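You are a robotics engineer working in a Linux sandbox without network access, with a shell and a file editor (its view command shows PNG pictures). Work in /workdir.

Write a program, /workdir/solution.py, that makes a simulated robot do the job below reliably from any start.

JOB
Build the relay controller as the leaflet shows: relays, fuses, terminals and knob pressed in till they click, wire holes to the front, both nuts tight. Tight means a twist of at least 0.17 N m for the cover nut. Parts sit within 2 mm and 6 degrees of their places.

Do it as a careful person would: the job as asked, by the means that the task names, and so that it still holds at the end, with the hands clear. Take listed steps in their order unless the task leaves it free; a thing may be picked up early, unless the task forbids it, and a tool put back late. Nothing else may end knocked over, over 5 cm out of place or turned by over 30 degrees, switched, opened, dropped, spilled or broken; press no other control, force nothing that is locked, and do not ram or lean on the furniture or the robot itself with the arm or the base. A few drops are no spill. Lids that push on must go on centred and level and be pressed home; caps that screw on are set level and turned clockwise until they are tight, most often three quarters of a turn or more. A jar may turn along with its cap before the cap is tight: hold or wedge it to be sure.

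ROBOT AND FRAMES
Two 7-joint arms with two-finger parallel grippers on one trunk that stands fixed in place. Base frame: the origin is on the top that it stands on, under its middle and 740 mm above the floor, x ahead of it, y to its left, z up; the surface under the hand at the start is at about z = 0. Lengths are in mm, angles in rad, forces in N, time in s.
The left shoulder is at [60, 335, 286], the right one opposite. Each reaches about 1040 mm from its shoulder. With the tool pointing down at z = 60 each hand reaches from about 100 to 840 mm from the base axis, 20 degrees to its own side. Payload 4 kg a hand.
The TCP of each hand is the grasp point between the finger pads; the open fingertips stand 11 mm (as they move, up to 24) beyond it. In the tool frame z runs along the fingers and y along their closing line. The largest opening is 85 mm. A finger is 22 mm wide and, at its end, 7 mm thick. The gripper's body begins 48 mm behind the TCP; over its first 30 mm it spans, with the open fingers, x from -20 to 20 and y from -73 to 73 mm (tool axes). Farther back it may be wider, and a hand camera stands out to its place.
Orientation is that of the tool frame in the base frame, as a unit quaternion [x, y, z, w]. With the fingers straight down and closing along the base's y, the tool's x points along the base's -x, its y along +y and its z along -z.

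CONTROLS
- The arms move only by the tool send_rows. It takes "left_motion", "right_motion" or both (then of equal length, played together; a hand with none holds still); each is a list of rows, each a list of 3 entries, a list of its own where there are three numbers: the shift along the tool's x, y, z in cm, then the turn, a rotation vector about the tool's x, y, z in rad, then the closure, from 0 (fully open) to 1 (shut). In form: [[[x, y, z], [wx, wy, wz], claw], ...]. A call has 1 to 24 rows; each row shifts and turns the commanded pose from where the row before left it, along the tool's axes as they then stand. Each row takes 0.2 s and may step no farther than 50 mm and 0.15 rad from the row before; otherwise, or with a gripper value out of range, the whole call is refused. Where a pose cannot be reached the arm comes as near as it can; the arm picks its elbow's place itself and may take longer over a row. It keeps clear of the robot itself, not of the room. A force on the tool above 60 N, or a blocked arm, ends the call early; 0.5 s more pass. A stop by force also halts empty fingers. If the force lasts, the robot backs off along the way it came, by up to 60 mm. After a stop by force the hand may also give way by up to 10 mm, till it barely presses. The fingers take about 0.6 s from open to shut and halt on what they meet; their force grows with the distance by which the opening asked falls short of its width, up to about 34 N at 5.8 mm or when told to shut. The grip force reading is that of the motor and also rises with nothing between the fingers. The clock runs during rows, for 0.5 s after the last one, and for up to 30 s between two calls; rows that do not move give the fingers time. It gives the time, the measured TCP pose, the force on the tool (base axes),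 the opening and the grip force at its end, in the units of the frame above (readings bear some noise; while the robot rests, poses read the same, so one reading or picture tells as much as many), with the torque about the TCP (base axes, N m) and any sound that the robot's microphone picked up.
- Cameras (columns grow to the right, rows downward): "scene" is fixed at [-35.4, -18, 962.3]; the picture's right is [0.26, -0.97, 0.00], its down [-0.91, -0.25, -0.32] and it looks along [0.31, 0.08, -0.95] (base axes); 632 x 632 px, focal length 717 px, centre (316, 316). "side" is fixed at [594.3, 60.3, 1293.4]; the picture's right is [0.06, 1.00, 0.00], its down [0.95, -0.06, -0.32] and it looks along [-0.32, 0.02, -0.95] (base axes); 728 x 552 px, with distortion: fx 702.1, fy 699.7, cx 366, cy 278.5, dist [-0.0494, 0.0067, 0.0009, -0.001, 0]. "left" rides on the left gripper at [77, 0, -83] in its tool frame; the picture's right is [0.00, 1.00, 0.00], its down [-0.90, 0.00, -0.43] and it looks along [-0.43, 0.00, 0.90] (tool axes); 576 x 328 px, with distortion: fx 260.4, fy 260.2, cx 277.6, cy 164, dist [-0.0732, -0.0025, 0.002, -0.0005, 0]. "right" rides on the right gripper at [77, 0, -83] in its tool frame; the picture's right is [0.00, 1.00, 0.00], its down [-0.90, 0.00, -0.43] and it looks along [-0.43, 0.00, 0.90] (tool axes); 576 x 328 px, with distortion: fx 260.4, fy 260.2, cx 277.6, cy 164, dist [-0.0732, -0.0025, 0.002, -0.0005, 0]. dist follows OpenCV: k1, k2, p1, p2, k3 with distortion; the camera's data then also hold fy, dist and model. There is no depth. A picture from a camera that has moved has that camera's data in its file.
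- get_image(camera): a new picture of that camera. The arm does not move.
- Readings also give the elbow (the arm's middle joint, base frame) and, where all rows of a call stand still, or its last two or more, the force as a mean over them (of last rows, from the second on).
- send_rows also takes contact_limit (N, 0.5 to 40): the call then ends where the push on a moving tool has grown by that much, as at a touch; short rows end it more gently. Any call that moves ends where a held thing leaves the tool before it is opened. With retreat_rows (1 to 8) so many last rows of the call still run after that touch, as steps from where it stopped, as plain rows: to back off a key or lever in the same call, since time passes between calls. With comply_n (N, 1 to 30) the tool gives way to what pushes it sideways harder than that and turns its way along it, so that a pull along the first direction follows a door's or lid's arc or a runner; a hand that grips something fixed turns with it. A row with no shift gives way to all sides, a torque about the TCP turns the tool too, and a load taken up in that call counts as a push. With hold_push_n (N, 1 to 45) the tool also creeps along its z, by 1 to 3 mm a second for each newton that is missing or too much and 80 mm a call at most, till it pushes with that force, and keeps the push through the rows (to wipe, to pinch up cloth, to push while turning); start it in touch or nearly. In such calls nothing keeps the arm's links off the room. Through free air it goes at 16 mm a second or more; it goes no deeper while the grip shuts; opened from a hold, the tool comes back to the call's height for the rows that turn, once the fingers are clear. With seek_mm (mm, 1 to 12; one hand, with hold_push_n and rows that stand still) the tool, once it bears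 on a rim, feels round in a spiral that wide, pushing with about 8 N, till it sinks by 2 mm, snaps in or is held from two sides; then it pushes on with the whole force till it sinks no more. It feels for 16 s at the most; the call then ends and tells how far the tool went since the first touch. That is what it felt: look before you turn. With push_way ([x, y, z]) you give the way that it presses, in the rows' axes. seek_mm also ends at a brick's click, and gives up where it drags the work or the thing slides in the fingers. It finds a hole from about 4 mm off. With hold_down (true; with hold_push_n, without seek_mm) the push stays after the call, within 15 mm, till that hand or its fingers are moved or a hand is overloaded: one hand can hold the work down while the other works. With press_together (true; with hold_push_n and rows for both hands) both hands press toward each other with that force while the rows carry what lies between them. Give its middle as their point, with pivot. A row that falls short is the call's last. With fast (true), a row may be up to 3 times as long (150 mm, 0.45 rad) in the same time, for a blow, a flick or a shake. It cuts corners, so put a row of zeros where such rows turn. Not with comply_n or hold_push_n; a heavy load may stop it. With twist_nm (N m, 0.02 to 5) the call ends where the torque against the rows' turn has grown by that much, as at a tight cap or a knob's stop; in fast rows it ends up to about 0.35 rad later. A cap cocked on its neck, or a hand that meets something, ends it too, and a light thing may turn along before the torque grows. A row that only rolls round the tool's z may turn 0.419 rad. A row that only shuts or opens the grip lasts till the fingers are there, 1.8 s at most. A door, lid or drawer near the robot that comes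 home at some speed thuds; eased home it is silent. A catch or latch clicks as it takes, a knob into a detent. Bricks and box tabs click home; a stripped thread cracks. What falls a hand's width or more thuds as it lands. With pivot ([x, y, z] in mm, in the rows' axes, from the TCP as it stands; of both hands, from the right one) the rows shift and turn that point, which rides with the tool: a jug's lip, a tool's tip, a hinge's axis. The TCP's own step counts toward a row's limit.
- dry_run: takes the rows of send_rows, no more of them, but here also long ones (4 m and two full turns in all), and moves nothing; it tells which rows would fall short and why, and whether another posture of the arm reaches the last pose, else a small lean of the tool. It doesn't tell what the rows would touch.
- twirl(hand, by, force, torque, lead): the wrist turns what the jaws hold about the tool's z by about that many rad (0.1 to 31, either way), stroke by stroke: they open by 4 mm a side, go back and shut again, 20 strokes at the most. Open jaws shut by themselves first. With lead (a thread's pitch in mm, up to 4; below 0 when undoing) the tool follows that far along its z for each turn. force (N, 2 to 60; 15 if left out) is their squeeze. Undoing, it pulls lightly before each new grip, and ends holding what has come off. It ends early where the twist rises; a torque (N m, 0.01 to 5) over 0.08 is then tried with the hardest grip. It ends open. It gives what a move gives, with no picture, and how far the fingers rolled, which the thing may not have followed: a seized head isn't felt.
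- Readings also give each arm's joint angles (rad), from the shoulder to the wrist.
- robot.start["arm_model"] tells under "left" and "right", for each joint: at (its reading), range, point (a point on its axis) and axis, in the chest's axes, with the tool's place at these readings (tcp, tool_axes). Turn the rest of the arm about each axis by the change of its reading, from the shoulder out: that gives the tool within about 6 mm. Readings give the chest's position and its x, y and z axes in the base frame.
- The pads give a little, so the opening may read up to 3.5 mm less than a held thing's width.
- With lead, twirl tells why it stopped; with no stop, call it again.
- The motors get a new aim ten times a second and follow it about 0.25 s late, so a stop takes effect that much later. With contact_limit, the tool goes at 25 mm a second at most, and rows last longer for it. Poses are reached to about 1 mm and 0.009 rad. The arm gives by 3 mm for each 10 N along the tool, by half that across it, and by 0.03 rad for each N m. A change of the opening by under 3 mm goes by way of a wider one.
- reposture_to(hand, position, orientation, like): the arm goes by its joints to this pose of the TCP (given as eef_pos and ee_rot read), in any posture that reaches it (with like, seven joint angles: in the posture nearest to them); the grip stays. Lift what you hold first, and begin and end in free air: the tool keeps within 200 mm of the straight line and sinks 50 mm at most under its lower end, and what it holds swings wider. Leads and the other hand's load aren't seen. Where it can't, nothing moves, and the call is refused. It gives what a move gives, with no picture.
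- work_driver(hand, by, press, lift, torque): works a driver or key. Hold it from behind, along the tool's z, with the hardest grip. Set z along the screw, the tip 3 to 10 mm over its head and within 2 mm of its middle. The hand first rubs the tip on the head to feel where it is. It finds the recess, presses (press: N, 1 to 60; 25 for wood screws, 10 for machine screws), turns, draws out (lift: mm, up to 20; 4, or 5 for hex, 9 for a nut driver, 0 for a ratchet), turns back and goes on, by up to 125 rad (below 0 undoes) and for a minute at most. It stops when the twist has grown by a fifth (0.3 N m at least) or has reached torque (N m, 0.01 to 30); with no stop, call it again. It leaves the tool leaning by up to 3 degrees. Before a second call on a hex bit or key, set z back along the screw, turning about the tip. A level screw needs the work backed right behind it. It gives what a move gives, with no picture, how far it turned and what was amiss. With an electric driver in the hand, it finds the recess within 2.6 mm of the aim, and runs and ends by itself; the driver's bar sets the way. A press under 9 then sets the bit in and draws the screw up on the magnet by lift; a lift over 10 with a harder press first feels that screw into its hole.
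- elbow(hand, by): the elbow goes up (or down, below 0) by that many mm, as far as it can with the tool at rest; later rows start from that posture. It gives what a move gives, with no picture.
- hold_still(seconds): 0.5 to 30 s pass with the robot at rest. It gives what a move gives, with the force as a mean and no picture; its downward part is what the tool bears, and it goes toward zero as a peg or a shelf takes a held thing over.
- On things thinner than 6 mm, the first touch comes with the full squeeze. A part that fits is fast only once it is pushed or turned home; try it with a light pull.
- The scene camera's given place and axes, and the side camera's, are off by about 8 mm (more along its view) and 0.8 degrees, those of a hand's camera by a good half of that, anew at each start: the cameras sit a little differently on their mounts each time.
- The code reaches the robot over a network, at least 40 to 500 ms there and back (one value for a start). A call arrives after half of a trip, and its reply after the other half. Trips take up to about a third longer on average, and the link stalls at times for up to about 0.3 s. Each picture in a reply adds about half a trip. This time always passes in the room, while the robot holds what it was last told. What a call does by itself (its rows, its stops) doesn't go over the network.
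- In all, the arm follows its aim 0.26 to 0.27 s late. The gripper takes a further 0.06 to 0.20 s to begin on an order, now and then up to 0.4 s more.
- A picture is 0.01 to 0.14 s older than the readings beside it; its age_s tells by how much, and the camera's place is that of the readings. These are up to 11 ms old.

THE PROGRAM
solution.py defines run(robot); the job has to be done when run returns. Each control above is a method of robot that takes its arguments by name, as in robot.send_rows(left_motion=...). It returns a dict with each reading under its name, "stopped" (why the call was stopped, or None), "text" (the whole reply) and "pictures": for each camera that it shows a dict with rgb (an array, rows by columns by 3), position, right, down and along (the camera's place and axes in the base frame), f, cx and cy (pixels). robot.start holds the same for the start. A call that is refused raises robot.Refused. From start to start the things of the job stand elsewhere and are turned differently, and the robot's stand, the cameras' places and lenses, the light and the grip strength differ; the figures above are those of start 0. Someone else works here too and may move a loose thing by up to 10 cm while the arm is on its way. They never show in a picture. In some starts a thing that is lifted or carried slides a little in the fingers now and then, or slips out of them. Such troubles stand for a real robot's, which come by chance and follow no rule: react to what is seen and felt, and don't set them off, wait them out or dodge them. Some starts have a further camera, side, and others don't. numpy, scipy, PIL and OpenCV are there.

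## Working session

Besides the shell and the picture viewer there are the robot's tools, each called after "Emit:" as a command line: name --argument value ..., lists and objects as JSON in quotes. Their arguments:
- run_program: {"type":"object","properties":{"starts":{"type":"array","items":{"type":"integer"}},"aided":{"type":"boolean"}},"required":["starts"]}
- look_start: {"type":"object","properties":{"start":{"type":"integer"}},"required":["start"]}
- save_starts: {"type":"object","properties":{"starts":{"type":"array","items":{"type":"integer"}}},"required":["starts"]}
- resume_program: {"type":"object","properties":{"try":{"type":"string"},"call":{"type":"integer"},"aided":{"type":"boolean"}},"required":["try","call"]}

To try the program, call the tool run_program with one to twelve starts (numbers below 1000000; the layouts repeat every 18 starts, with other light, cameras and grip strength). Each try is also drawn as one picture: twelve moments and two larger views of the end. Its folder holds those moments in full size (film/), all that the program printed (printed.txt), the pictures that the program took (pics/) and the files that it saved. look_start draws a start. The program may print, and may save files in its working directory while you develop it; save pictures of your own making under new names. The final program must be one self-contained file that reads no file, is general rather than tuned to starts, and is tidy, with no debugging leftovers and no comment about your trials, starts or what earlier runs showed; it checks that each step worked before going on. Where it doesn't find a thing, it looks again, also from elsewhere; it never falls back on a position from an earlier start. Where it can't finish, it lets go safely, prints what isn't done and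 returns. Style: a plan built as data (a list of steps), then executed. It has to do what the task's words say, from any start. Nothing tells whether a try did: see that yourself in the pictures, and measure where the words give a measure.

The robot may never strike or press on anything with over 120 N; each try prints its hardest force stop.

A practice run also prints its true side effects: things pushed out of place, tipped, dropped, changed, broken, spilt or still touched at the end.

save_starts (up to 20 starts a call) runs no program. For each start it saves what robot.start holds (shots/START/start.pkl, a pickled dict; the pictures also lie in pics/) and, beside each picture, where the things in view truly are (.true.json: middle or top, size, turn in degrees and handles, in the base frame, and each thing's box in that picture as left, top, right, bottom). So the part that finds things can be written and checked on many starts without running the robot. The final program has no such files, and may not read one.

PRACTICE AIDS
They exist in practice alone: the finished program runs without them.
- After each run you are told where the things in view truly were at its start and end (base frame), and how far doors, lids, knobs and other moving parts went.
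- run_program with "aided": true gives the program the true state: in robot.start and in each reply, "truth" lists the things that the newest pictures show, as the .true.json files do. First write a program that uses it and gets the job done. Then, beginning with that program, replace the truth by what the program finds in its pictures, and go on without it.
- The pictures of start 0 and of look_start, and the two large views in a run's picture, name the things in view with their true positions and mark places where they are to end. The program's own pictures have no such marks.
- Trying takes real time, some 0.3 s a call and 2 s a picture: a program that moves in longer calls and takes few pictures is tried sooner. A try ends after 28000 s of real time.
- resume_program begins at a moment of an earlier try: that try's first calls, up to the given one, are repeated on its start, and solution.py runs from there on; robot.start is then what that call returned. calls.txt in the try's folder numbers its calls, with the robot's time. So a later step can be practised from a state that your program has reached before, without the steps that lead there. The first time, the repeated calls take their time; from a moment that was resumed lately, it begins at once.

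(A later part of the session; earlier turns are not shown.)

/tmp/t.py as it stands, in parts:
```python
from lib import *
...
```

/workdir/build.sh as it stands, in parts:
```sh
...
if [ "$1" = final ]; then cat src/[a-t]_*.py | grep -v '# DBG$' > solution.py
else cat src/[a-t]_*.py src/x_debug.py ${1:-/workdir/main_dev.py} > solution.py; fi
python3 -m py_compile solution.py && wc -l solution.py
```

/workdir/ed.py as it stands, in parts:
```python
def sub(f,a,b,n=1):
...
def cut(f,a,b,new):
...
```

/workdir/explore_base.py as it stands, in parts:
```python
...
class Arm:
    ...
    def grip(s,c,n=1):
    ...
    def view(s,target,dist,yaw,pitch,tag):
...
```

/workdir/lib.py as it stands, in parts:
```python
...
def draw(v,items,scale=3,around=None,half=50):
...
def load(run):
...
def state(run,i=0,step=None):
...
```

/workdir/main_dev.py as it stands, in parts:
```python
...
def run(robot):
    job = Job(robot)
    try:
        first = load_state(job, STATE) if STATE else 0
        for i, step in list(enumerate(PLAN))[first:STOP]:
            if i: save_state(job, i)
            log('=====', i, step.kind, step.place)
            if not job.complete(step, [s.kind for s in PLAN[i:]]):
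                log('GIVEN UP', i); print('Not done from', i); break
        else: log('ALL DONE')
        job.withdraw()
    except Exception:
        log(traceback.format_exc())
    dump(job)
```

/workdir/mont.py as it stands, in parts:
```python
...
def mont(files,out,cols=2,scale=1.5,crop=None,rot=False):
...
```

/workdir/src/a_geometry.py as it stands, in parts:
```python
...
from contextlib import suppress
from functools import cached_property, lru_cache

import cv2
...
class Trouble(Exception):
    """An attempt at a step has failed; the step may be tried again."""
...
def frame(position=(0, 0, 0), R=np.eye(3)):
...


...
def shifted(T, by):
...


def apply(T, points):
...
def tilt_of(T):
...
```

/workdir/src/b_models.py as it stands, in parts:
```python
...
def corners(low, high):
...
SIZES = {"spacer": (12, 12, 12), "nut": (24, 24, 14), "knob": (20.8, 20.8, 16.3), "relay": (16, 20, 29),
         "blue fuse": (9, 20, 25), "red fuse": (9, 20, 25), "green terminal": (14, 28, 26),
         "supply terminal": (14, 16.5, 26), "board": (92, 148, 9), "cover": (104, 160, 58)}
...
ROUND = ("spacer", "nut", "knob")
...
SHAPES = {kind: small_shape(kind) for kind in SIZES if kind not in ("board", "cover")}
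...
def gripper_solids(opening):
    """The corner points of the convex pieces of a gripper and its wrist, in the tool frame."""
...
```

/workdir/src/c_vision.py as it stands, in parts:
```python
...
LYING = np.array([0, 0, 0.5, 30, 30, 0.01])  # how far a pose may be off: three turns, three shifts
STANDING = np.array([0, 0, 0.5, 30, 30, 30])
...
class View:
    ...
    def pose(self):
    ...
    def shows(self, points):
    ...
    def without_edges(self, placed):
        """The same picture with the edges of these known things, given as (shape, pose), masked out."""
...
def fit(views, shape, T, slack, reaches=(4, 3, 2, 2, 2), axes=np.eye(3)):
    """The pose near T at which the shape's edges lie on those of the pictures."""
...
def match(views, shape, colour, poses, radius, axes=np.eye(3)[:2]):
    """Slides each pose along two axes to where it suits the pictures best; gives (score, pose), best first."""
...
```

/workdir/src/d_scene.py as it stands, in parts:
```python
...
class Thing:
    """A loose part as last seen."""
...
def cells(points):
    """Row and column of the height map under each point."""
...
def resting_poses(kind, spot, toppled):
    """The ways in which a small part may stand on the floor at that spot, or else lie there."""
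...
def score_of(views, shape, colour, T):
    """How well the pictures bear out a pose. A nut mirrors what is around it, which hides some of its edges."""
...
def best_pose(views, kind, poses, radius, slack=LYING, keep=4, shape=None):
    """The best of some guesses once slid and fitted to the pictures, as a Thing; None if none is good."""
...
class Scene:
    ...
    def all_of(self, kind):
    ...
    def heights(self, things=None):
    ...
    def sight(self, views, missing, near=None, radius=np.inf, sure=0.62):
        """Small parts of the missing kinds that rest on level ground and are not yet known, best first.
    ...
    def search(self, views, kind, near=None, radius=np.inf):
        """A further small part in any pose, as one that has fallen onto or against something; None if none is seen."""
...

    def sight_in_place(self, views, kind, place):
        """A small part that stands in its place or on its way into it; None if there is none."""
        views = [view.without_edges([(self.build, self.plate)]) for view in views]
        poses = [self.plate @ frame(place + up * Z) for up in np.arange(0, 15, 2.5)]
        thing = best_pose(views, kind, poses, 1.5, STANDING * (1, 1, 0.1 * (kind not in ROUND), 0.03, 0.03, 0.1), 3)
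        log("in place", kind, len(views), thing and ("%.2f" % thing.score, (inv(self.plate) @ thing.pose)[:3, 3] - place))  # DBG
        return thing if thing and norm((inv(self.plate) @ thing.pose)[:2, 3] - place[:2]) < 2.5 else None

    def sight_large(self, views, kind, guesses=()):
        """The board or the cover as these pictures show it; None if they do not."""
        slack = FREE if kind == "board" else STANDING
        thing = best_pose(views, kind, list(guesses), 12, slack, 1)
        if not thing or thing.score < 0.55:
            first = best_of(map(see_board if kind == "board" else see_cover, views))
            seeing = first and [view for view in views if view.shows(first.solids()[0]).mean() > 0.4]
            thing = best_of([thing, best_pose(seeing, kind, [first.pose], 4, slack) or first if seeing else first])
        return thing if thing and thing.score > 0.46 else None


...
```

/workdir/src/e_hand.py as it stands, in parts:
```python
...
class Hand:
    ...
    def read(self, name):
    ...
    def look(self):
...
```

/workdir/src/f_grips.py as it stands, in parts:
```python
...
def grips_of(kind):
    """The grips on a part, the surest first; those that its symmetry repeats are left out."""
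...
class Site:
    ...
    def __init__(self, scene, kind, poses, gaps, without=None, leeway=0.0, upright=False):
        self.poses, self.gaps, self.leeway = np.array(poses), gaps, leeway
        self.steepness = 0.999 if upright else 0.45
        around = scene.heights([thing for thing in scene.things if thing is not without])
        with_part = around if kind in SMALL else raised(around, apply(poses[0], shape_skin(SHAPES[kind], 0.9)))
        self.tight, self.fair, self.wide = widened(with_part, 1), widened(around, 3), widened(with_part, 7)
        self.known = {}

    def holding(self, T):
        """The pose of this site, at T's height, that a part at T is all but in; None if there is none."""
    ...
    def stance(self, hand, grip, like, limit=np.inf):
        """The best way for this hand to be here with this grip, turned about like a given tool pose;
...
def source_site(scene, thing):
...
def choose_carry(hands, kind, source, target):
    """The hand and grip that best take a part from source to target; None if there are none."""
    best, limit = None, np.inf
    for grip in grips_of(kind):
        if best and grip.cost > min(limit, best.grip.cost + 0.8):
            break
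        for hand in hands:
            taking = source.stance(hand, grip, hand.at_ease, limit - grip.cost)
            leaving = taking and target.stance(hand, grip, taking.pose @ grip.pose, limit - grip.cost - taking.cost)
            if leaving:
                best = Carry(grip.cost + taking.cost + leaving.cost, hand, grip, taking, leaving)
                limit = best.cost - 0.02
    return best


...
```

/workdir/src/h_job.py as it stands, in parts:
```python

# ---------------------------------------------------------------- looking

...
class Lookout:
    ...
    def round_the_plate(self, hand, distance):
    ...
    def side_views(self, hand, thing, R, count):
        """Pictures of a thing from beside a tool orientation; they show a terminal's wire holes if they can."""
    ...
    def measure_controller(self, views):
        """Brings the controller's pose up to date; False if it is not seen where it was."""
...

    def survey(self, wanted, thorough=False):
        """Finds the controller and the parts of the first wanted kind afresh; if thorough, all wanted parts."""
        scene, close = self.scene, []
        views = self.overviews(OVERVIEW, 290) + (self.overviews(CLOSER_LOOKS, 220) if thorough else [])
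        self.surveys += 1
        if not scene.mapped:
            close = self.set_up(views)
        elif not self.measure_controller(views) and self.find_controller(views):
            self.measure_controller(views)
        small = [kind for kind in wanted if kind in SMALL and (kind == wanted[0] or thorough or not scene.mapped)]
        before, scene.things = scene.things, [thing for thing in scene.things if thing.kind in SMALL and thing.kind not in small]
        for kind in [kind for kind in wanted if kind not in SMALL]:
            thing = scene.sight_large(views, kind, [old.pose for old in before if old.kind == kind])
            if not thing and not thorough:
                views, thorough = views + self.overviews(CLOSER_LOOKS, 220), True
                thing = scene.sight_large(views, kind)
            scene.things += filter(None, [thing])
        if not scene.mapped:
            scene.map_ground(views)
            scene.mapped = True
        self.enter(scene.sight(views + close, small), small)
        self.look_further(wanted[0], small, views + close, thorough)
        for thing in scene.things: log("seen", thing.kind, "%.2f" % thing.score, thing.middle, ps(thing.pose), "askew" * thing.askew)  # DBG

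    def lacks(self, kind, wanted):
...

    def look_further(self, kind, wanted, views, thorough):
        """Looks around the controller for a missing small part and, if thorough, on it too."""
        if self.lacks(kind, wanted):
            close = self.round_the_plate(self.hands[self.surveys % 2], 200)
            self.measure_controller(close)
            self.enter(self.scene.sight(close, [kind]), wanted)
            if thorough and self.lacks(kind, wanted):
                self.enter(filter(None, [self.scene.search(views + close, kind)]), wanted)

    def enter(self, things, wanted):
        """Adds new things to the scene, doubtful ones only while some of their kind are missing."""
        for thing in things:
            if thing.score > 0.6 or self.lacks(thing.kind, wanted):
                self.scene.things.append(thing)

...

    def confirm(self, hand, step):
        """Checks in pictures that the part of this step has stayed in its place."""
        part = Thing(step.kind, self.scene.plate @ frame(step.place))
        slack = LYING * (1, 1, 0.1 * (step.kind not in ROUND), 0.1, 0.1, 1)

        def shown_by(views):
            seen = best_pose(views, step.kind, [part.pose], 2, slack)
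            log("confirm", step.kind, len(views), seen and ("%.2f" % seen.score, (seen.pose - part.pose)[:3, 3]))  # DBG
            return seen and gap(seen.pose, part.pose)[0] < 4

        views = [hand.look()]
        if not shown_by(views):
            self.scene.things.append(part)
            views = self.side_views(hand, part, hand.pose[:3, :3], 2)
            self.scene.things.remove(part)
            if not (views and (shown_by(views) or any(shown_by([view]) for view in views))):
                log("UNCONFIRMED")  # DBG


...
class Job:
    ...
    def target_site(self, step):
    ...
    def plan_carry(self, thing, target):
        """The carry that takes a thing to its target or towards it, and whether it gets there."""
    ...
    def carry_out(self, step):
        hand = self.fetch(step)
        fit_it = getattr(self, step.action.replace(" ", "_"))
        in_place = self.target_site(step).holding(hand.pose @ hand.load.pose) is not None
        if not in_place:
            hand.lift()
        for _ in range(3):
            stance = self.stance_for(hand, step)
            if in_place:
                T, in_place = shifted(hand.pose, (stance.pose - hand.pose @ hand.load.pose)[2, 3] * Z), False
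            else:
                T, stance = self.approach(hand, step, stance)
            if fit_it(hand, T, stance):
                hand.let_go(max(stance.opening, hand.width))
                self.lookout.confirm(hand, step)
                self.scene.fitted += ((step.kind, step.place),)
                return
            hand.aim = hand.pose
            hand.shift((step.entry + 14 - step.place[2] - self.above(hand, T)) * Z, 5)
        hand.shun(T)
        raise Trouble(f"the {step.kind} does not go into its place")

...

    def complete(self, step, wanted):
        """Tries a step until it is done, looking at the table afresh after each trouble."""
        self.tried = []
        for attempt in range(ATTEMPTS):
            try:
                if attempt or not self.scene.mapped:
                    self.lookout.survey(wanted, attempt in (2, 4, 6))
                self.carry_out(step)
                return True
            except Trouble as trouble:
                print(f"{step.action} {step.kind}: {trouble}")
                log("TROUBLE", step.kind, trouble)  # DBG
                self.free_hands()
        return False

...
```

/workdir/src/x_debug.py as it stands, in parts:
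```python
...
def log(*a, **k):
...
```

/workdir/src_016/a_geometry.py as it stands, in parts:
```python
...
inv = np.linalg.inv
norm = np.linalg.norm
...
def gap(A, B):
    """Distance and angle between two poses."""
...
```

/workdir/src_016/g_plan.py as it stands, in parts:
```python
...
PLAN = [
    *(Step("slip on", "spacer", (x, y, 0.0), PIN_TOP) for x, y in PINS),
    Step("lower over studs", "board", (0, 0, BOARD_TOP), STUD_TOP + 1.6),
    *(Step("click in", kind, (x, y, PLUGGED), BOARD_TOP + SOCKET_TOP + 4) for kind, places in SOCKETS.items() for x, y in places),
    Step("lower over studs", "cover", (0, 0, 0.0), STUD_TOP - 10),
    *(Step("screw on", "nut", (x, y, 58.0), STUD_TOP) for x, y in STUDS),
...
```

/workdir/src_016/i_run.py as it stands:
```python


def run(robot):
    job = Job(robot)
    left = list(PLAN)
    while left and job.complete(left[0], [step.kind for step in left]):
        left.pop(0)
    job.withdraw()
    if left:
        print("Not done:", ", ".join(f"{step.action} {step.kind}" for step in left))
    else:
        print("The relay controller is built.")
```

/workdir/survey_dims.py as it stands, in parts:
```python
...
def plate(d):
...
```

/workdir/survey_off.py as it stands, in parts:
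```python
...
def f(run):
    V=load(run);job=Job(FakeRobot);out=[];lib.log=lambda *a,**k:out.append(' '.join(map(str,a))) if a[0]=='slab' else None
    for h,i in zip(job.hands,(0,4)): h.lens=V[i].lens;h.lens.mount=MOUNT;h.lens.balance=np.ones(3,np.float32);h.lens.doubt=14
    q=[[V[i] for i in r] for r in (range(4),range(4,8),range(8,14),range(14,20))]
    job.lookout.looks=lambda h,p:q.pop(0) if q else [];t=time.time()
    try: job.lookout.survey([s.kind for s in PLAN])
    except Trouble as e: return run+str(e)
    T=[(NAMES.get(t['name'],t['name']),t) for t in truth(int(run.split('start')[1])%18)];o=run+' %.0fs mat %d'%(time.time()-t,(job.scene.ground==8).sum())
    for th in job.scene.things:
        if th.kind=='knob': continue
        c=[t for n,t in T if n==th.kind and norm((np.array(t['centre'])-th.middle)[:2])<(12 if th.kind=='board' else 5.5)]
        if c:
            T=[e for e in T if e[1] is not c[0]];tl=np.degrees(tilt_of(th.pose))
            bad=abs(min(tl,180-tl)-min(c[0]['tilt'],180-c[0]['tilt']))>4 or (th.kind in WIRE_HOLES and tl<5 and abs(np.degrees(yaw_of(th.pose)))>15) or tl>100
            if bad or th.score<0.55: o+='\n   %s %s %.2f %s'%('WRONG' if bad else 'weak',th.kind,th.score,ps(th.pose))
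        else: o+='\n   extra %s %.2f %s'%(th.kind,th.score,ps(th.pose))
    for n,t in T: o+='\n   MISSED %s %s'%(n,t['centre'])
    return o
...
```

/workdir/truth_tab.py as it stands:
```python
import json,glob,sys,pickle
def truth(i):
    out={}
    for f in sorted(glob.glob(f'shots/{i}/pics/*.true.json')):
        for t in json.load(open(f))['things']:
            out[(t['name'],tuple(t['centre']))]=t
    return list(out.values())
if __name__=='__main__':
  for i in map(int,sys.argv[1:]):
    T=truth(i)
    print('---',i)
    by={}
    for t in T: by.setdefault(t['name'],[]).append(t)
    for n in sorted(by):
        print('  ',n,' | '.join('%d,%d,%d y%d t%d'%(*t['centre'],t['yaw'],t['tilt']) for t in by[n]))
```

```bash
cd /workdir; python3 - <<'EOF'
from ed import *
sub('h_job.py','''    def survey(self, wanted, thorough=False):
        """Finds the controller and the parts of the first wanted kind afresh; if thorough, all wanted parts."""
        scene, close = self.scene, []
''','''    def survey(self, steps, thorough=False):
        """Finds the controller and the parts for the first of these steps afresh; if thorough, those for all."""
        scene, close, wanted = self.scene, [], [step.kind for step in steps]
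''')
sub('h_job.py','self.look_further(wanted[0], small, views + close, thorough)','self.look_further(steps[0], small, views + close, thorough)')
cut('h_job.py','    def look_further','    def enter','''    def look_further(self, step, wanted, views, thorough):
        """Looks for a missing small part in its place and around the controller; if thorough, all over it too."""
        scene, kind = self.scene, step.kind
        if self.lacks(kind, wanted):
            close = self.round_the_plate(self.hands[self.surveys % 2], 200)
            self.measure_controller(close)
            self.enter(filter(None, [scene.sight_in_place(close, kind, step.place)]), wanted)
            self.enter(scene.sight(close, [kind]), wanted)
            if thorough and self.lacks(kind, wanted):
                self.enter(filter(None, [scene.search(views + close, kind)]), wanted)

''')
cut('h_job.py','    def confirm','# ------------------------------------------------------','''    def confirm(self, hand, step):
        """Whether pictures show the part of this step in its place."""
        scene = self.scene
        part = Thing(step.kind, scene.plate @ frame(step.place))

        def shown_by(views):
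            seen = scene.sight_in_place(views, step.kind, step.place)
            return bool(seen) and gap(seen.pose, part.pose)[0] < 4

        if shown_by([hand.look()]):
            return True
        scene.things.append(part)
        views = self.side_views(hand, part, hand.pose[:3, :3], 2)
        scene.things.remove(part)
        return shown_by(views) or any(shown_by([view]) for view in views)


''')
sub('h_job.py','''                self.lookout.confirm(hand, step)
''','''                if not self.lookout.confirm(hand, step): log("UNCONFIRMED")
''')
sub('h_job.py','''    def complete(self, step, wanted):
        """Tries a step until it is done, looking at the table afresh after each trouble."""
        self.tried = []
''','''    def complete(self, steps):
        """Tries the first of these steps until it is done, looking at the table afresh after each trouble."""
        step, self.tried = steps[0], []
''')
sub('h_job.py','self.lookout.survey(wanted, attempt','self.lookout.survey(steps, attempt')
sub('i_run.py','job.complete(left[0], [step.kind for step in left])','job.complete(left)')
sub('/workdir/main_dev.py','job.complete(step, [s.kind for s in PLAN[i:]])','job.complete(PLAN[i:])')
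sub('/workdir/survey_off.py','survey([s.kind for s in PLAN])','survey(PLAN)')
EOF
cat > t3.py <<'EOF'
# confirm replay on 016 logs
from t import *
import re,lib
def g(run):
    L=open(f'runs/{run}/log.txt').read().split('\n');out=[];V=load(run);job=Job(FakeRobot);S=job.scene
    lib.log=lambda *a,**k:out.append('%s:%s'%(a[1][:3],a[3] and a[3][0]+'/%.1f/%.1f'%(norm(a[3][1][:2]),a[3][1][2])))
    for i,l in enumerate(L):
        if l.startswith('====='): st=PLAN[int(l.split()[1])];k=int(l.split()[1])
        if l.startswith('confirm'):
            n=int(L[i-1].split()[-1]);v=V[n];S.plate=v.p['plate'];S.fitted=tuple((s.kind,s.place) for s in PLAN[:k])
            S.sight_in_place([v],st.kind,st.place)
    return run+' '+' '.join(out)
if __name__=='__main__':
    for o in Pool(2).imap(g,['016_start%d'%i for i in (54,55,57,58,59,66,67,68,69,70,71)]): print(o,flush=True)
EOF
time python3 t3.py
```

```text
016_start54 spa:0.64/3.8/6.2 spa:0.44/1.7/2.1 spa:0.46/2.1/4.9 spa:None boa:0.67/0.2/-0.6 rel:0.83/2.1/-1.8 rel:0.78/0.7/-2.3 rel:0.77/2.9/-2.1 blu:None red:0.63/0.8/-0.5 gre:0.63/3.3/-3.2 gre:0.50/1.7/-1.6 sup:0.61/3.2/4.9 cov:0.77/0.6/-0.1 nut:0.68/0.4/1.2
016_start55 spa:0.42/2.1/2.3 spa:0.46/3.2/4.2 spa:None spa:0.41/1.4/1.1 boa:0.65/0.3/-0.7 rel:0.78/1.9/-1.7 rel:0.79/0.5/-1.8 rel:0.69/0.7/-3.0 blu:0.56/0.6/-1.7 red:0.74/0.3/-1.6 gre:0.54/2.4/-2.3 gre:0.59/1.4/-1.2 sup:0.52/1.5/2.1 cov:0.79/0.8/0.2 nut:0.58/2.3/4.3 nut:0.68/2.0/3.6 kno:0.69/0.8/-0.1
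016_start57 spa:0.46/5.8/12.3 spa:None spa:0.41/1.4/2.4 spa:None boa:0.69/0.5/-0.1 rel:0.85/0.2/-2.2 rel:0.70/2.1/-0.3 rel:0.71/1.0/-3.3 blu:None red:0.44/3.4/13.7 gre:0.54/1.9/-0.9 gre:0.61/1.9/-0.3 sup:None cov:0.74/0.7/-0.0 nut:0.56/3.4/4.2 nut:0.71/2.2/-1.4 kno:0.74/1.2/0.2
016_start58 spa:None spa:0.40/5.9/10.8 spa:0.41/2.9/2.9 spa:0.40/2.3/4.5 boa:0.66/0.5/-0.2 rel:0.63/0.3/0.7 rel:0.77/3.1/-2.7 rel:0.72/0.8/-0.9 blu:0.50/0.9/1.7 red:0.69/2.0/1.9 gre:0.60/0.9/-2.2 gre:0.50/3.6/2.6 sup:0.56/0.9/1.4 cov:0.78/0.8/-0.1 nut:0.60/1.0/1.7 nut:0.71/1.4/-0.8 kno:0.63/0.4/0.1
016_start59 spa:None spa:None spa:0.53/4.1/5.7 spa:None boa:0.55/0.9/0.0 rel:0.84/0.8/-3.1 rel:0.69/4.5/1.9 rel:0.77/1.0/-2.3
016_start66 spa:0.56/0.7/-0.0 spa:0.60/2.6/3.8 spa:None spa:0.52/1.2/0.1 boa:0.66/0.6/-0.4 rel:0.80/1.4/-3.1 rel:0.77/2.3/-1.3 rel:0.74/1.7/-2.2 blu:None red:0.53/0.7/7.9 gre:0.60/3.0/-1.4 gre:0.59/1.6/-2.6 sup:0.45/1.2/-0.3 cov:0.79/0.3/0.0 nut:0.54/2.7/3.0 nut:0.72/0.7/-1.4 kno:0.71/0.4/0.3
016_start67 spa:0.51/3.1/5.0 spa:None spa:0.41/2.2/2.9 spa:None boa:0.71/0.5/-0.5 rel:0.80/1.1/-1.7 rel:0.50/1.0/-0.7 rel:0.65/1.0/-1.8 blu:None red:0.63/0.4/-1.4 gre:0.60/3.3/0.6 gre:0.65/0.9/-1.6 sup:0.52/4.1/2.2 cov:0.75/0.4/-0.3 nut:0.71/4.4/6.2multiprocessing.pool.RemoteTraceback: 
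"""
Traceback (most recent call last):
  File "/workdir/t3.py", line 5, in g
    L=open(f'runs/{run}/log.txt').read().split('\n');out=[];V=load(run);job=Job(FakeRobot);S=job.scene
                                                              ~~~~^^^^^
  File "/workdir/lib.py", line 26, in load
    d=pickle.load(open(sorted(glob.glob(f'/workdir/runs/{run}*/pics.pkl'))[0],'rb'));lens={}
                       ~~~~~~~~~~~~~~~~~~~~~~~~~~~~~~~~~~~~~~~~~~~~~~~~~~~^^^
IndexError: list index out of range
"""

The above exception was the direct cause of the following exception:

Traceback (most recent call last):
  File "/workdir/t3.py", line 14, in <module>
    for o in Pool(2).imap(g,['016_start%d'%i for i in (54,55,57,58,59,66,67,68,69,70,71)]): print(o,flush=True)
             ~~~~~~~~~~~~^^^^^^^^^^^^^^^^^^^^^^^^^^^^^^^^^^^^^^^^^^^^^^^^^^^^^^^^^^^^^^^^^
IndexError: list index out of range

real	0m7.979s
user	0m13.175s
sys	0m1.517s
```

```bash
cd /workdir; python3 - <<'EOF'
from ed import *
cut('d_scene.py','    def sight_in_place','    def sight_large','''    def sight_in_place(self, views, kind, place, seated):
        """A part that is seated in its place, or else on its way into it; None if the pictures show none."""
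        slack = (LYING if seated else STANDING) * (1, 1, 0.1 * (kind not in ROUND), 0.05, 0.05, 0.1)
        thing = best_pose(views, kind, [self.plate @ frame(place + up * Z) for up in np.arange(0, 1 if seated else 15, 2.5)], 1.5, slack, 3)
        log("in place", kind, len(views), thing and ("%.2f" % thing.score, (inv(self.plate) @ thing.pose)[:3, 3] - place))  # DBG
        return thing if thing and norm((inv(self.plate) @ thing.pose)[:2, 3] - place[:2]) < 4 else None

''')
sub('h_job.py','''            self.enter(filter(None, [scene.sight_in_place(close, kind, step.place)]), wanted)
''','''            unexplained = [view.without_edges([(scene.build, scene.plate)]) for view in close]
            self.enter(filter(None, [scene.sight_in_place(unexplained, kind, step.place, False)]), wanted)
''')
cut('h_job.py','    def confirm','# ------------------------------------------------------','''    def confirm(self, hand, step):
        """Whether a picture shows the part of this step in its place."""
        scene = self.scene
        if scene.sight_in_place([hand.look()], step.kind, step.place, True):
            return True
        scene.things.append(Thing(step.kind, scene.plate @ frame(step.place)))
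        views = self.side_views(hand, scene.things[-1], hand.pose[:3, :3], 2)
        scene.things.pop()
        return any(scene.sight_in_place([view], step.kind, step.place, True) for view in views)


''')
EOF
sed -i 's/S.sight_in_place(\[v\],st.kind,st.place)/S.sight_in_place([v],st.kind,st.place,True)/; s/67,68,69/67,69/' t3.py; python3 t3.py
```

```text
016_start54 spa:0.65/0.8/0.0 spa:0.47/0.7/0.0 spa:0.45/0.2/0.0 spa:None boa:0.62/0.2/-0.0 rel:0.84/1.6/-0.0 rel:0.73/0.4/-0.0 rel:0.79/2.0/-0.0 blu:0.58/4.5/-0.0 red:0.61/1.2/0.0 gre:0.60/2.0/-0.0 gre:0.50/1.0/-0.0 sup:0.53/1.3/-0.0 cov:0.75/0.5/-0.0 nut:0.69/0.5/0.0
016_start55 spa:0.47/0.8/-0.0 spa:0.47/1.2/0.0 spa:None spa:0.44/0.9/-0.0 boa:0.62/0.8/-0.0 rel:0.85/1.3/-0.0 rel:0.80/1.1/-0.0 rel:0.63/1.0/-0.0 blu:0.48/1.5/-0.0 red:0.66/0.7/-0.0 gre:0.57/1.5/-0.0 gre:0.59/1.1/-0.0 sup:0.59/1.2/-0.0 cov:0.77/0.8/0.0 nut:0.53/1.1/0.0 nut:0.65/1.2/0.0 kno:0.65/0.8/0.0
016_start57 spa:0.45/0.2/0.0 spa:None spa:0.42/0.3/0.0 spa:None boa:0.66/0.6/-0.0 rel:0.76/1.2/-0.0 rel:0.76/2.1/-0.0 rel:0.66/1.5/-0.0 blu:0.61/3.9/-0.0 red:0.44/1.6/-0.0 gre:0.54/1.1/-0.0 gre:0.58/2.0/-0.0 sup:0.44/1.5/-0.0 cov:0.72/0.7/0.0 nut:0.51/1.9/0.0 nut:0.68/2.5/-0.0 kno:0.72/1.1/0.0
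016_start58 spa:None spa:0.46/0.8/-0.0 spa:None spa:0.42/0.4/-0.0 boa:0.65/0.5/-0.0 rel:0.65/4.3/-0.0 rel:0.77/2.1/-0.0 rel:0.70/1.0/-0.0 blu:0.43/5.3/-0.0 red:0.65/0.4/-0.0 gre:0.56/1.4/-0.0 gre:0.53/2.9/0.0 sup:0.57/0.5/-0.0 cov:0.75/0.8/-0.0 nut:0.61/1.4/0.0 nut:0.72/1.2/-0.0 kno:0.61/0.4/-0.0
016_start59 spa:0.49/0.4/0.0 spa:0.41/0.7/-0.0 spa:0.54/1.0/0.0 spa:0.42/0.2/-0.0 boa:0.52/0.3/0.0 rel:0.73/0.9/-0.0 rel:0.59/1.8/-0.0 rel:0.70/0.8/-0.0
016_start66 spa:0.55/0.6/0.0 spa:0.57/0.2/0.0 spa:None spa:0.53/1.0/0.0 boa:0.64/0.7/-0.0 rel:0.81/0.4/-0.0 rel:0.72/0.7/-0.0 rel:0.74/0.8/-0.0 blu:0.66/8.0/-0.0 red:0.57/2.3/-0.0 gre:0.60/2.2/-0.0 gre:0.55/0.8/-0.0 sup:0.46/0.9/-0.0 cov:0.77/0.3/0.0 nut:0.51/2.1/0.0 nut:0.69/0.7/-0.0 kno:0.66/0.2/0.0
016_start67 spa:0.50/1.0/0.0 spa:0.42/0.8/0.0 spa:None spa:None boa:0.68/0.8/-0.0 rel:0.79/1.5/-0.0 rel:0.59/0.6/-0.0 rel:0.56/1.0/-0.0 blu:0.65/4.2/-0.0 red:0.60/0.5/-0.0 gre:0.58/2.9/0.0 gre:0.62/0.7/-0.0 sup:0.56/2.9/-0.0 cov:0.74/0.5/-0.0 nut:0.59/1.8/0.0
016_start69 spa:0.60/1.0/0.0 spa:0.44/1.1/0.0 spa:None spa:0.46/0.5/0.0 boa:0.64/1.2/-0.0 rel:0.84/1.8/-0.0 rel:0.81/1.5/-0.0 rel:0.78/0.7/-0.0 blu:None red:0.63/2.0/-0.0 gre:0.63/1.4/-0.0 gre:0.60/2.4/-0.0 sup:0.52/1.7/-0.0 cov:0.75/0.4/-0.0 nut:0.60/1.0/-0.0
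016_start70 spa:0.41/1.2/0.0 spa:None spa:None spa:0.43/0.4/0.0 boa:0.61/0.6/-0.0 rel:0.77/1.0/-0.0 rel:0.71/1.1/-0.0 rel:0.51/1.3/-0.0 blu:None red:0.52/0.9/-0.0 gre:0.53/1.6/-0.0 gre:0.57/1.4/-0.0 sup:0.54/0.4/-0.0 cov:0.74/1.3/0.0 nut:0.64/0.9/-0.0 nut:0.59/0.3/-0.0 kno:0.63/0.8/0.0
016_start71 spa:0.51/0.1/0.0 spa:0.43/0.6/0.0 spa:None spa:0.57/0.5/-0.0 boa:0.61/0.6/-0.0 rel:0.75/0.4/-0.0 rel:0.70/1.7/-0.0 rel:0.74/1.2/-0.0 blu:0.41/7.9/-0.0 red:0.64/1.7/-0.0 gre:0.58/2.4/-0.0 gre:0.64/0.8/-0.0 sup:None cov:0.77/0.4/0.0 nut:0.68/1.5/0.0 nut:0.66/5.2/-0.0 kno:0.63/0.4/0.0
```

```bash
cd /workdir; cat > t4.py <<'EOF'
from t import *
import lib
lib.log=lambda *a,**k:None
ims=[]
for run,kk in (('016_start66',8),('016_start71',8),('016_start55',2),('016_start67',3)):
    L=open(f'runs/{run}/log.txt').read().split('\n');V=load(run);job=Job(FakeRobot);S=job.scene
    for i,l in enumerate(L):
        if l.startswith('====='): k=int(l.split()[1]);st=PLAN[k]
        if l.startswith('confirm') and k==kk:
            n=int(L[i-1].split()[-1]);v=V[n];S.plate=v.p['plate'];T=S.plate@frame(st.place)
            ims+=[draw(v,[],3,T[:3,3]+8*Z,55),draw(v,[(st.kind,T)],3,T[:3,3]+8*Z,55)]
mont(ims,'tmp/a.png',4,1)
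EOF
python3 t4.py
```

```text
(no output)
```

View /workdir/tmp/a.png

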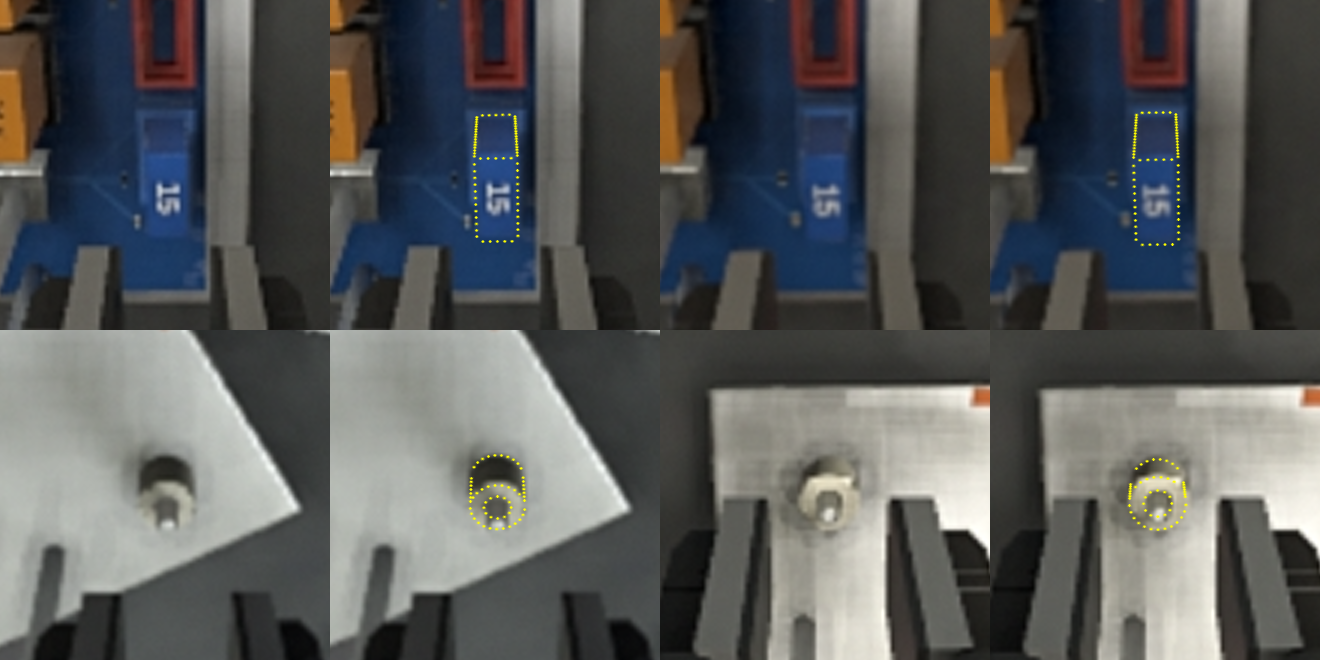

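```bash
cd /workdir; cat > t3.py <<'EOF'
from t import *
import re,lib
def sc(v,T):
    sh=SHAPES['spacer']
    if not v.shows(apply(T,[(0,0,6)])).all(): return ''
    T=match([v],sh,None,[T],2)[0][1];T=fit([v],sh,T,LYING*(1,1,1,.05,.05,1),(2,2))
    return '%.2f'%score_of([v],sh,None,T)
def g(run):
    L=open(f'runs/{run}/log.txt').read().split('\n');a,b=[],[];V=load(run)
    for i,l in enumerate(L):
        if l.startswith('====='): st=PLAN[int(l.split()[1])];k=int(l.split()[1])
        if l.startswith('confirm') and k<4:
            n=int(L[i-1].split()[-1]);v=V[n]
            a.append(sc(v,v.p['plate']@frame(st.place)))
            b+=[sc(v,v.p['plate']@frame(s.place)) for s in PLAN[k+1:4]]
    return run+' there '+' '.join(a)+'   bare '+' '.join(b)
if __name__=='__main__':
    for o in Pool(2).imap(g,['016_start%d'%i for i in (54,55,57,58,59,65,66,67,69,70,71)]): print(o,flush=True)
EOF
time python3 t3.py
```

```text
016_start54 there 0.64 0.54 0.48 0.45   bare 0.23 0.27 0.19 0.17 0.31 0.28
016_start55 there 0.51 0.49 0.49 0.47   bare 0.30 0.24 0.24 0.20 0.29 
016_start57 there 0.56 0.41 0.46 0.40   bare 0.17 0.37 0.20 0.24 0.25 0.25
016_start58 there 0.44 0.46 0.49 0.42   bare 0.26 0.28 0.21 0.21 0.16 
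016_start59 there 0.58 0.42 0.63 0.42   bare 0.22  0.18 0.30 0.35 0.20
016_start65 there 0.54 0.49 0.48 0.44   bare 0.24 0.26 0.22 0.26 0.25 0.27
016_start66 there 0.49 0.47 0.40 0.51   bare  0.28 0.30 0.34 0.18 0.26
016_start67 there 0.60 0.53 0.49 0.45   bare 0.24  0.21 0.23 0.25 
016_start69 there 0.51 0.42 0.51 0.48   bare  0.24 0.29 0.25 0.23 
016_start70 there 0.46 0.46 0.40 0.55   bare 0.27 0.32 0.21 0.21 0.23 0.26
016_start71 there 0.64 0.49 0.43 0.53   bare 0.24  0.16 0.25 0.25 0.28
real	0m1.500s
user	0m1.719s
sys	0m0.606s
```

```bash
cd /workdir; python3 - <<'EOF'
from ed import *
cut('d_scene.py','    def sight_in_place','    def sight_large','''    def sight_in_place(self, views, kind, place):
        """A small part that stands in its place or on its way into it; None if the pictures show none."""
        views = [view.without_edges([(self.build, self.plate)]) for view in views]
        poses = [self.plate @ frame(place + up * Z) for up in np.arange(0, 15, 2.5)]
        thing = best_pose(views, kind, poses, 1.5, STANDING * (1, 1, 0.1 * (kind not in ROUND), 0.03, 0.03, 0.1), 3)
        log("in place", kind, len(views), thing and ("%.2f" % thing.score, (inv(self.plate) @ thing.pose)[:3, 3] - place))  # DBG
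        return thing if thing and norm((inv(self.plate) @ thing.pose)[:2, 3] - place[:2]) < 3 else None

''')
sub('h_job.py','''            unexplained = [view.without_edges([(scene.build, scene.plate)]) for view in close]
            self.enter(filter(None, [scene.sight_in_place(unexplained, kind, step.place, False)]), wanted)
''','''            self.enter(filter(None, [scene.sight_in_place(close, kind, step.place)]), wanted)
''')
cut('h_job.py','    def confirm','# ------------------------------------------------------','''    def confirm(self, hand, step):
        """Checks in a picture that the part of this step is in its place."""
        part = Thing(step.kind, self.scene.plate @ frame(step.place))

        def shown_by(view):
            T = fit([view], part.shape, match([view], part.shape, None, [part.pose], 2)[0][1], LYING / 20, (2, 2))
            log("confirm", step.kind, "%.2f" % score_of([view], part.shape, None, T))  # DBG
            return score_of([view], part.shape, None, T) > 0.35

        if not shown_by(hand.look()) and not any(map(shown_by, self.side_views(hand, part, hand.pose[:3, :3], 3))):
            raise Trouble(f"the {step.kind} is not seen in its place")


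''')
sub('h_job.py','''                if not self.lookout.confirm(hand, step): log("UNCONFIRMED")
''','''                if step.action == "slip on":  # the other actions are checked by feel and sound
                    self.lookout.confirm(hand, step)
''')
EOF
cat > t3.py <<'EOF'
from lib import *
import lib
from multiprocessing import Pool
def plan(job,th,step,label):
    S=job.scene;S.things.append(th);t=time.time();o=label
    for n in range(5):
        c,d=job.plan_carry(th,job.target_site(step))
        if not c: o+=' NONE';break
        o+=' | %s c%.1f w%.0f tilt %.0f>%.0f'%(c.hand.side[0],c.cost,c.grip.width,180-np.degrees(tilt_of(c.taking.pose@c.grip.pose)),180-np.degrees(tilt_of(c.leaving.pose@c.grip.pose)))
        if d: break
        S.things.remove(th);th=Thing(th.kind,c.leaving.pose);S.things.append(th);o+=' up%s'%np.round(th.pose[2,:3]).astype(int)
    else: o+=' LOOP'
    S.things.remove(th)
    return o+' %.0fs'%(time.time()-t)
def g(a):
    run,k=a;rng=np.random.default_rng(k);out=[]
    job=state(run,k);S=job.scene;step=PLAN[k];kind=step.kind
    th=S.all_of(kind)[0];S.things.remove(th)
    poses=resting_poses(kind,np.zeros(3),True)
    ups={tuple(np.round(T[2,:3],2)) for T in poses}
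    H=S.heights()
    for up in ups:
        for rep in range(3):
            while True:
                p=np.r_[rng.uniform(170,480),rng.uniform(-350,350),0];p[2]=H[cells(p)]
                c=p+np.array([(x,y,0) for x in range(-20,21,4) for y in range(-20,21,4)])
                if p[2]<15 and np.ptp(H[cells(c)])<0.1: break
            c=[T for T in poses if tuple(np.round(T[2,:3],2))==up];T=shifted(c[rng.integers(len(c))],p)
            out.append(plan(job,Thing(kind,T),step,'%s up%s at %s'%(kind,np.round(up,1),p.round())))
    return '\n'.join(out)
if __name__=='__main__':
    for o in Pool(2).imap(g,[('016_start55',k) for k in (14,16,5,8,10,12,1)]): print(o,flush=True)
EOF
time python3 t3.py
```

```text
nut up[-0.  0. -1.] at [388. 252.   8.] NONE 28s
nut up[-0.  0. -1.] at [ 401. -306.    0.] NONE 22s
nut up[-0.  0. -1.] at [241. 105.   8.] NONE 15s
nut up[-1.  0.  0.] at [313. 274.   8.] | l c5.7 w24 tilt 32>58 up[0 0 1] | l c1.0 w24 tilt 0>0 4s
nut up[-1.  0.  0.] at [ 180. -242.    0.] NONE 10s
nut up[-1.  0.  0.] at [179. 298.   0.] | l c5.9 w24 tilt 39>51 up[0 0 1] | l c1.0 w24 tilt 0>0 5s
nut up[-0.7  0.   0.7] at [425. 163.   8.] | l c3.0 w24 tilt 25>20 up[0 0 1] | l c1.0 w24 tilt 0>0 4s
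nut up[-0.7  0.   0.7] at [ 376. -153.   14.] | l c2.5 w24 tilt 45>0 0s
nut up[-0.7  0.   0.7] at [ 303. -317.    0.] | r c4.5 w24 tilt 11>45 up[0 0 1] | r c1.2 w24 tilt 0>0 10s
knob up[-0.  0. -1.] at [ 363. -335.    0.] | r c9.6 w21 tilt 45>45 up[-1  0  0] | r c4.3 w21 tilt 51>39 45s
knob up[-0.  0. -1.] at [441. 248.   8.] | l c9.6 w21 tilt 45>45 up[-1  0  0] | l c4.1 w21 tilt 32>58 20s
knob up[-0.  0. -1.] at [184. 212.   0.] | l c10.2 w21 tilt 45>45 up[-1  0  0] | l c4.1 w21 tilt 32>58 16s
knob up[-1.  0.  0.] at [ 292. -155.   14.] | l c4.8 w21 tilt 32>58 2s
knob up[-1.  0.  0.] at [289. 189.   8.] | l c5.3 w16 tilt 45>15 up[1 0 0] | l c4.0 w21 tilt 32>58 11s
knob up[-1.  0.  0.] at [ 350. -296.    0.] | l c7.0 w21 tilt 51>39 2s
relay up[-0.  0. -1.] at [187. -82.   0.] NONE 75s
relay up[-0.  0. -1.] at [ 184. -316.    0.] | r c7.1 w16 tilt 45>45 up[ 0 -1  0] | r c3.3 w16 tilt 58>32 49s
relay up[-0.  0. -1.] at [189.  39.   0.] | r c9.9 w16 tilt 45>45 up[0 1 0] | r c3.6 w16 tilt 58>32 67s
relay up[-1.  0.  0.] at [ 443. -305.    0.] | l c6.1 w20 tilt 51>39 3s
relay up[-1.  0.  0.] at [240. 277.   8.] | l c4.7 w20 tilt 45>45 3s
relay up[-1.  0.  0.] at [176. 145.   0.] | l c7.1 w20 tilt 32>32 up[1 0 0] | l c4.5 w20 tilt 45>45 38s
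relay up[ 0. -1.  0.] at [170.   2.   0.] | r c6.9 w16 tilt 0>0 up[ 0 -1  0] | l c3.6 w16 tilt 45>45 32s
relay up[ 0. -1.  0.] at [309. 209.   8.] | l c6.7 w16 tilt 15>15 up[0 1 0] | l c3.0 w16 tilt 51>39 35s
relay up[ 0. -1.  0.] at [418.   5.   8.] | r c6.5 w16 tilt 0>0 up[ 0 -1  0] | l c3.6 w16 tilt 45>45 34s
blue fuse up[-0.  0. -1.] at [269. 202.   8.] NONE 57s
blue fuse up[-0.  0. -1.] at [ 258. -338.    0.] | r c10.5 w20 tilt 45>45 up[-1  0  0] | r c4.8 w20 tilt 58>32 36s
blue fuse up[-0.  0. -1.] at [186. 319.   0.] | l c11.3 w20 tilt 45>45 up[-1  0  0] | l c5.1 w20 tilt 51>39 63s
blue fuse up[-1.  0.  0.] at [ 402. -132.   14.] | r c5.1 w20 tilt 58>32 2s
blue fuse up[-1.  0.  0.] at [ 250. -305.    0.] | r c9.8 w20 tilt 32>32 up[1 0 0] | r c5.2 w20 tilt 58>32 28s
blue fuse up[-1.  0.  0.] at [192. 151.   0.] NONE 83s
blue fuse up[ 0. -1.  0.] at [ 237. -244.    8.] | l c4.9 w9 tilt 45>45 2s
blue fuse up[ 0. -1.  0.] at [ 399. -132.   14.] | r c6.7 w9 tilt 39>39 up[0 1 0] | r c3.8 w9 tilt 58>32 33s
blue fuse up[ 0. -1.  0.] at [265. 197.   8.] | r c7.9 w9 tilt 0>0 up[0 1 0] | l c3.8 w9 tilt 45>45 25s
Still running in the background as job /tmp/bash_jobs.1000/ffcc34c7b4d1 (pid 30602).
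```

```bash
cat /tmp/bash_jobs.1000/ffcc34c7b4d1/stdout | tail -n +34
```

```text
(no output)
```

```bash
kill -- -$(cat /tmp/bash_jobs.1000/ffcc34c7b4d1/pid); cd /workdir; cat > t4.py <<'EOF'
from t3 import *
import cProfile,pstats
job=state('016_start55',10);S=job.scene;step=PLAN[10];kind=step.kind
print({k:len(grips_of(k)) for k in SIZES})
S.things.remove(S.all_of(kind)[0])
th=Thing(kind,resting_poses(kind,np.array([258,-338,0.]),True)[3]);S.things.append(th)
cProfile.run('c=job.plan_carry(th,job.target_site(step))','/tmp/prof')
pstats.Stats('/tmp/prof').sort_stats('cumtime').print_stats(16)
EOF
timeout 500 python3 t4.py | cut -c1-150
```

```text
{'spacer': 621, 'nut': 573, 'knob': 1587, 'relay': 6086, 'blue fuse': 4879, 'red fuse': 4879, 'green terminal': 11996, 'supply terminal': 10348, 'boar
Tue Dec 22 01:12:06 2026    /tmp/prof

         22379715 function calls (22222295 primitive calls) in 82.501 seconds

   Ordered by: cumulative time
   List reduced from 215 to 16 due to restriction <16>

   ncalls  tottime  percall  cumtime  percall filename:lineno(function)
        1    0.000    0.000   82.501   82.501 {built-in method builtins.exec}
        1    0.000    0.000   82.501   82.501 <string>:1(<module>)
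        1    0.002    0.002   81.269   81.269 /workdir/src/h_job.py:241(plan_carry)
       10    0.828    0.083   80.225    8.022 /workdir/src/f_grips.py:108(choose_carry)
   222195   14.732    0.000   79.388    0.000 /workdir/src/f_grips.py:83(stance)
        1    0.005    0.005   75.124   75.124 /workdir/src/f_grips.py:123(choose_stopover)
    46508    0.953    0.000   30.850    0.001 /workdir/src/f_grips.py:74(room)
    90624    6.178    0.000   28.911    0.000 /workdir/src/d_scene.py:58(clearance)
   312830    9.551    0.000   20.645    0.000 /workdir/src/d_scene.py:34(cells)
363933/222255    0.809    0.000   15.048    0.000 {built-in method builtins.sorted}
   509369    1.547    0.000   14.350    0.000 /workdir/src/f_grips.py:93(<genexpr>)
   287174    2.464    0.000   12.803    0.000 /workdir/src/e_hand.py:131(strain)
    90813    8.380    0.000    8.439    0.000 /workdir/src/a_geometry.py:57(apply)
114802/99060    0.154    0.000    8.438    0.000 {built-in method builtins.min}
```

```bash
cd /workdir; python3 - <<'EOF'
from ed import *
sub('f_grips.py','''        self.known = {}

''','''        self.lowest = around[cells(poses[0][:3, 3] + corners((-20, -20, 0), (20, 20, 0)))].min()
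        self.known = {}

    def admits(self, grips):
        """A quick first test of many grips: is the tool steep enough, and all of it above the ground?"""
        tools, widths = np.array([grip.pose for grip in grips]), np.array([grip.width for grip in grips])
        admitted = np.zeros(len(grips), bool)
        for up in np.unique(self.poses[:, 2].round(3), axis=0):
            rise = up @ tools
            for width in set(widths):
                lowest = (rise[:, :3] @ np.vstack(gripper_solids(width + 10)).T).min(1) + rise[:, 3]
                admitted |= (widths == width) & (rise[:, 2] < -self.steepness) & (lowest + self.leeway > self.lowest)
        return admitted

''')
sub('f_grips.py','''    best, limit = None, np.inf
    for grip in grips_of(kind):
''','''    best, limit, grips = None, np.inf, grips_of(kind)
    for grip in compress(grips, source.admits(grips) & target.admits(grips)):
''')
sub('a_geometry.py','from functools import cached_property, lru_cache\n','from functools import lru_cache\nfrom itertools import compress\n')
EOF
grep -n cached_property src/[a-t]*.py; timeout 500 python3 t4.py | cut -c1-150|head -20
cat > t5.py <<'EOF'
from t3 import *
job=state('016_start55',14);S=job.scene;step=PLAN[14];kind=step.kind
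S.things.remove(S.all_of(kind)[0])
th=Thing(kind,resting_poses(kind,np.array([401,-306,0.]),True)[0]);S.things.append(th)
src=source_site(S,th);G=grips_of('nut');a=src.admits(G)
print(a.sum())
for g in compress(G,a):
    lean=np.degrees(np.arccos(-g.pose[2,2]))
    if lean<150: print('%.0f'%lean,g.width,'%.2f'%g.cost,g.pose[:3,3],src.stance(job.hands[1],g,job.hands[1].at_ease) is not None)
EOF
python3 t5.py | head -40
```

```text
{'spacer': 621, 'nut': 573, 'knob': 1587, 'relay': 6086, 'blue fuse': 4879, 'red fuse': 4879, 'green terminal': 11996, 'supply terminal': 10348, 'boar
Tue Dec 22 01:12:47 2026    /tmp/prof

         4956419 function calls (4872559 primitive calls) in 15.762 seconds

   Ordered by: cumulative time
   List reduced from 216 to 16 due to restriction <16>

   ncalls  tottime  percall  cumtime  percall filename:lineno(function)
        1    0.000    0.000   15.762   15.762 {built-in method builtins.exec}
        1    0.000    0.000   15.762   15.762 <string>:1(<module>)
        1    0.002    0.002   14.905   14.905 /workdir/src/h_job.py:241(plan_carry)
        1    0.002    0.002   14.755   14.755 /workdir/src/f_grips.py:135(choose_stopover)
       10    0.060    0.006   14.174    1.417 /workdir/src/f_grips.py:120(choose_carry)
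     5868    0.616    0.000   13.558    0.002 /workdir/src/f_grips.py:95(stance)
    14106    0.201    0.000    7.988    0.001 /workdir/src/f_grips.py:86(room)
    35991    1.488    0.000    7.282    0.000 /workdir/src/d_scene.py:58(clearance)
81442/5968    0.102    0.000    4.302    0.001 {built-in method builtins.sorted}
    78171    0.155    0.000    4.246    0.000 /workdir/src/f_grips.py:105(<genexpr>)
    72303    0.466    0.000    4.091    0.000 /workdir/src/e_hand.py:131(strain)
116
135 24 1.86 [ -8.89   0.   -10.04] False
135 24 1.86 [  8.89   0.   -10.04] False
135 24 2.09 [ -9.6    0.   -10.74] True
135 24 2.09 [  9.6    0.   -10.74] True
135 24 2.45 [-10.3    0.   -11.45] True
135 24 2.45 [ 10.3    0.   -11.45] True
135 24 2.68 [-13.13   0.   -10.04] False
135 24 2.68 [ 13.13   0.   -10.04] False
135 24 2.80 [-11.01   0.   -12.16] True
135 24 2.80 [ 11.01   0.   -12.16] True
135 24 2.92 [ -8.89   0.   -14.28] True
135 24 2.92 [  8.89   0.   -14.28] True
135 24 2.94 [ -8.18   0.   -13.57] True
135 24 2.94 [  8.18   0.   -13.57] True
135 24 2.96 [ -7.47   0.   -12.87] True
135 24 2.96 [  7.47   0.   -12.87] True
135 24 2.98 [ -6.77   0.   -12.16] True
135 24 2.98 [  6.77   0.   -12.16] True
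```

```bash
cd /workdir; cat > t5.py <<'EOF'
from t3 import *
job=state('016_start55',14);S=job.scene;step=PLAN[14];kind=step.kind
S.things.remove(S.all_of(kind)[0])
th=Thing(kind,resting_poses(kind,np.array([401,-306,0.]),True)[0]);S.things.append(th)
oc=lib.choose_carry
def cc(h,k,s,t):
    c=oc(h,k,s,t);G=grips_of(k);print(s.poses[0][2],t.poses[0][2],len(s.poses),len(t.poses),s.admits(G).sum(),t.admits(G).sum(),(s.admits(G)&t.admits(G)).sum(),c and c.cost);return c
lib.choose_carry=cc
job.plan_carry(th,job.target_site(step))
EOF
python3 t5.py | head -40
```

```text
[-0.  0. -1. 14.] [-0.    0.    1.   73.78] 24 24 116 5 0 None
[-1.  0.  0. 12.] [-0.    0.    1.   73.78] 96 24 281 5 0 None
[-0.  0. -1. 14.] [-1.  0.  0. 12.] 24 96 116 281 2 None
[-0.  0. -1. 14.] [-0.    0.    1.   73.78] 24 24 116 5 0 None
[0. 0. 1. 0.] [-0.    0.    1.   73.78] 24 24 154 5 5 None
[-0.  0. -1. 14.] [0. 0. 1. 0.] 24 24 116 154 0 None
[-1.  0.  0. 12.] [-0.    0.    1.   73.78] 96 24 281 5 0 None
[-0.  0. -1. 14.] [-1.  0.  0. 12.] 24 96 116 281 2 None
[-0.  0. -1. 14.] [-0.    0.    1.   73.78] 24 24 116 5 0 None
[0. 0. 1. 0.] [-0.    0.    1.   73.78] 24 24 154 5 5 None
[-0.  0. -1. 14.] [0. 0. 1. 0.] 24 24 116 154 0 None
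[-1.  0.  0. 12.] [-0.    0.    1.   73.78] 96 24 281 5 0 None
[-0.  0. -1. 14.] [-1.  0.  0. 12.] 24 96 116 281 2 None
[-0.  0. -1. 14.] [-0.    0.    1.   73.78] 24 24 116 5 0 None
[0. 0. 1. 0.] [-0.    0.    1.   73.78] 24 24 154 5 5 1.2261816745610559
[-0.  0. -1. 14.] [0. 0. 1. 0.] 24 24 116 154 0 None
```

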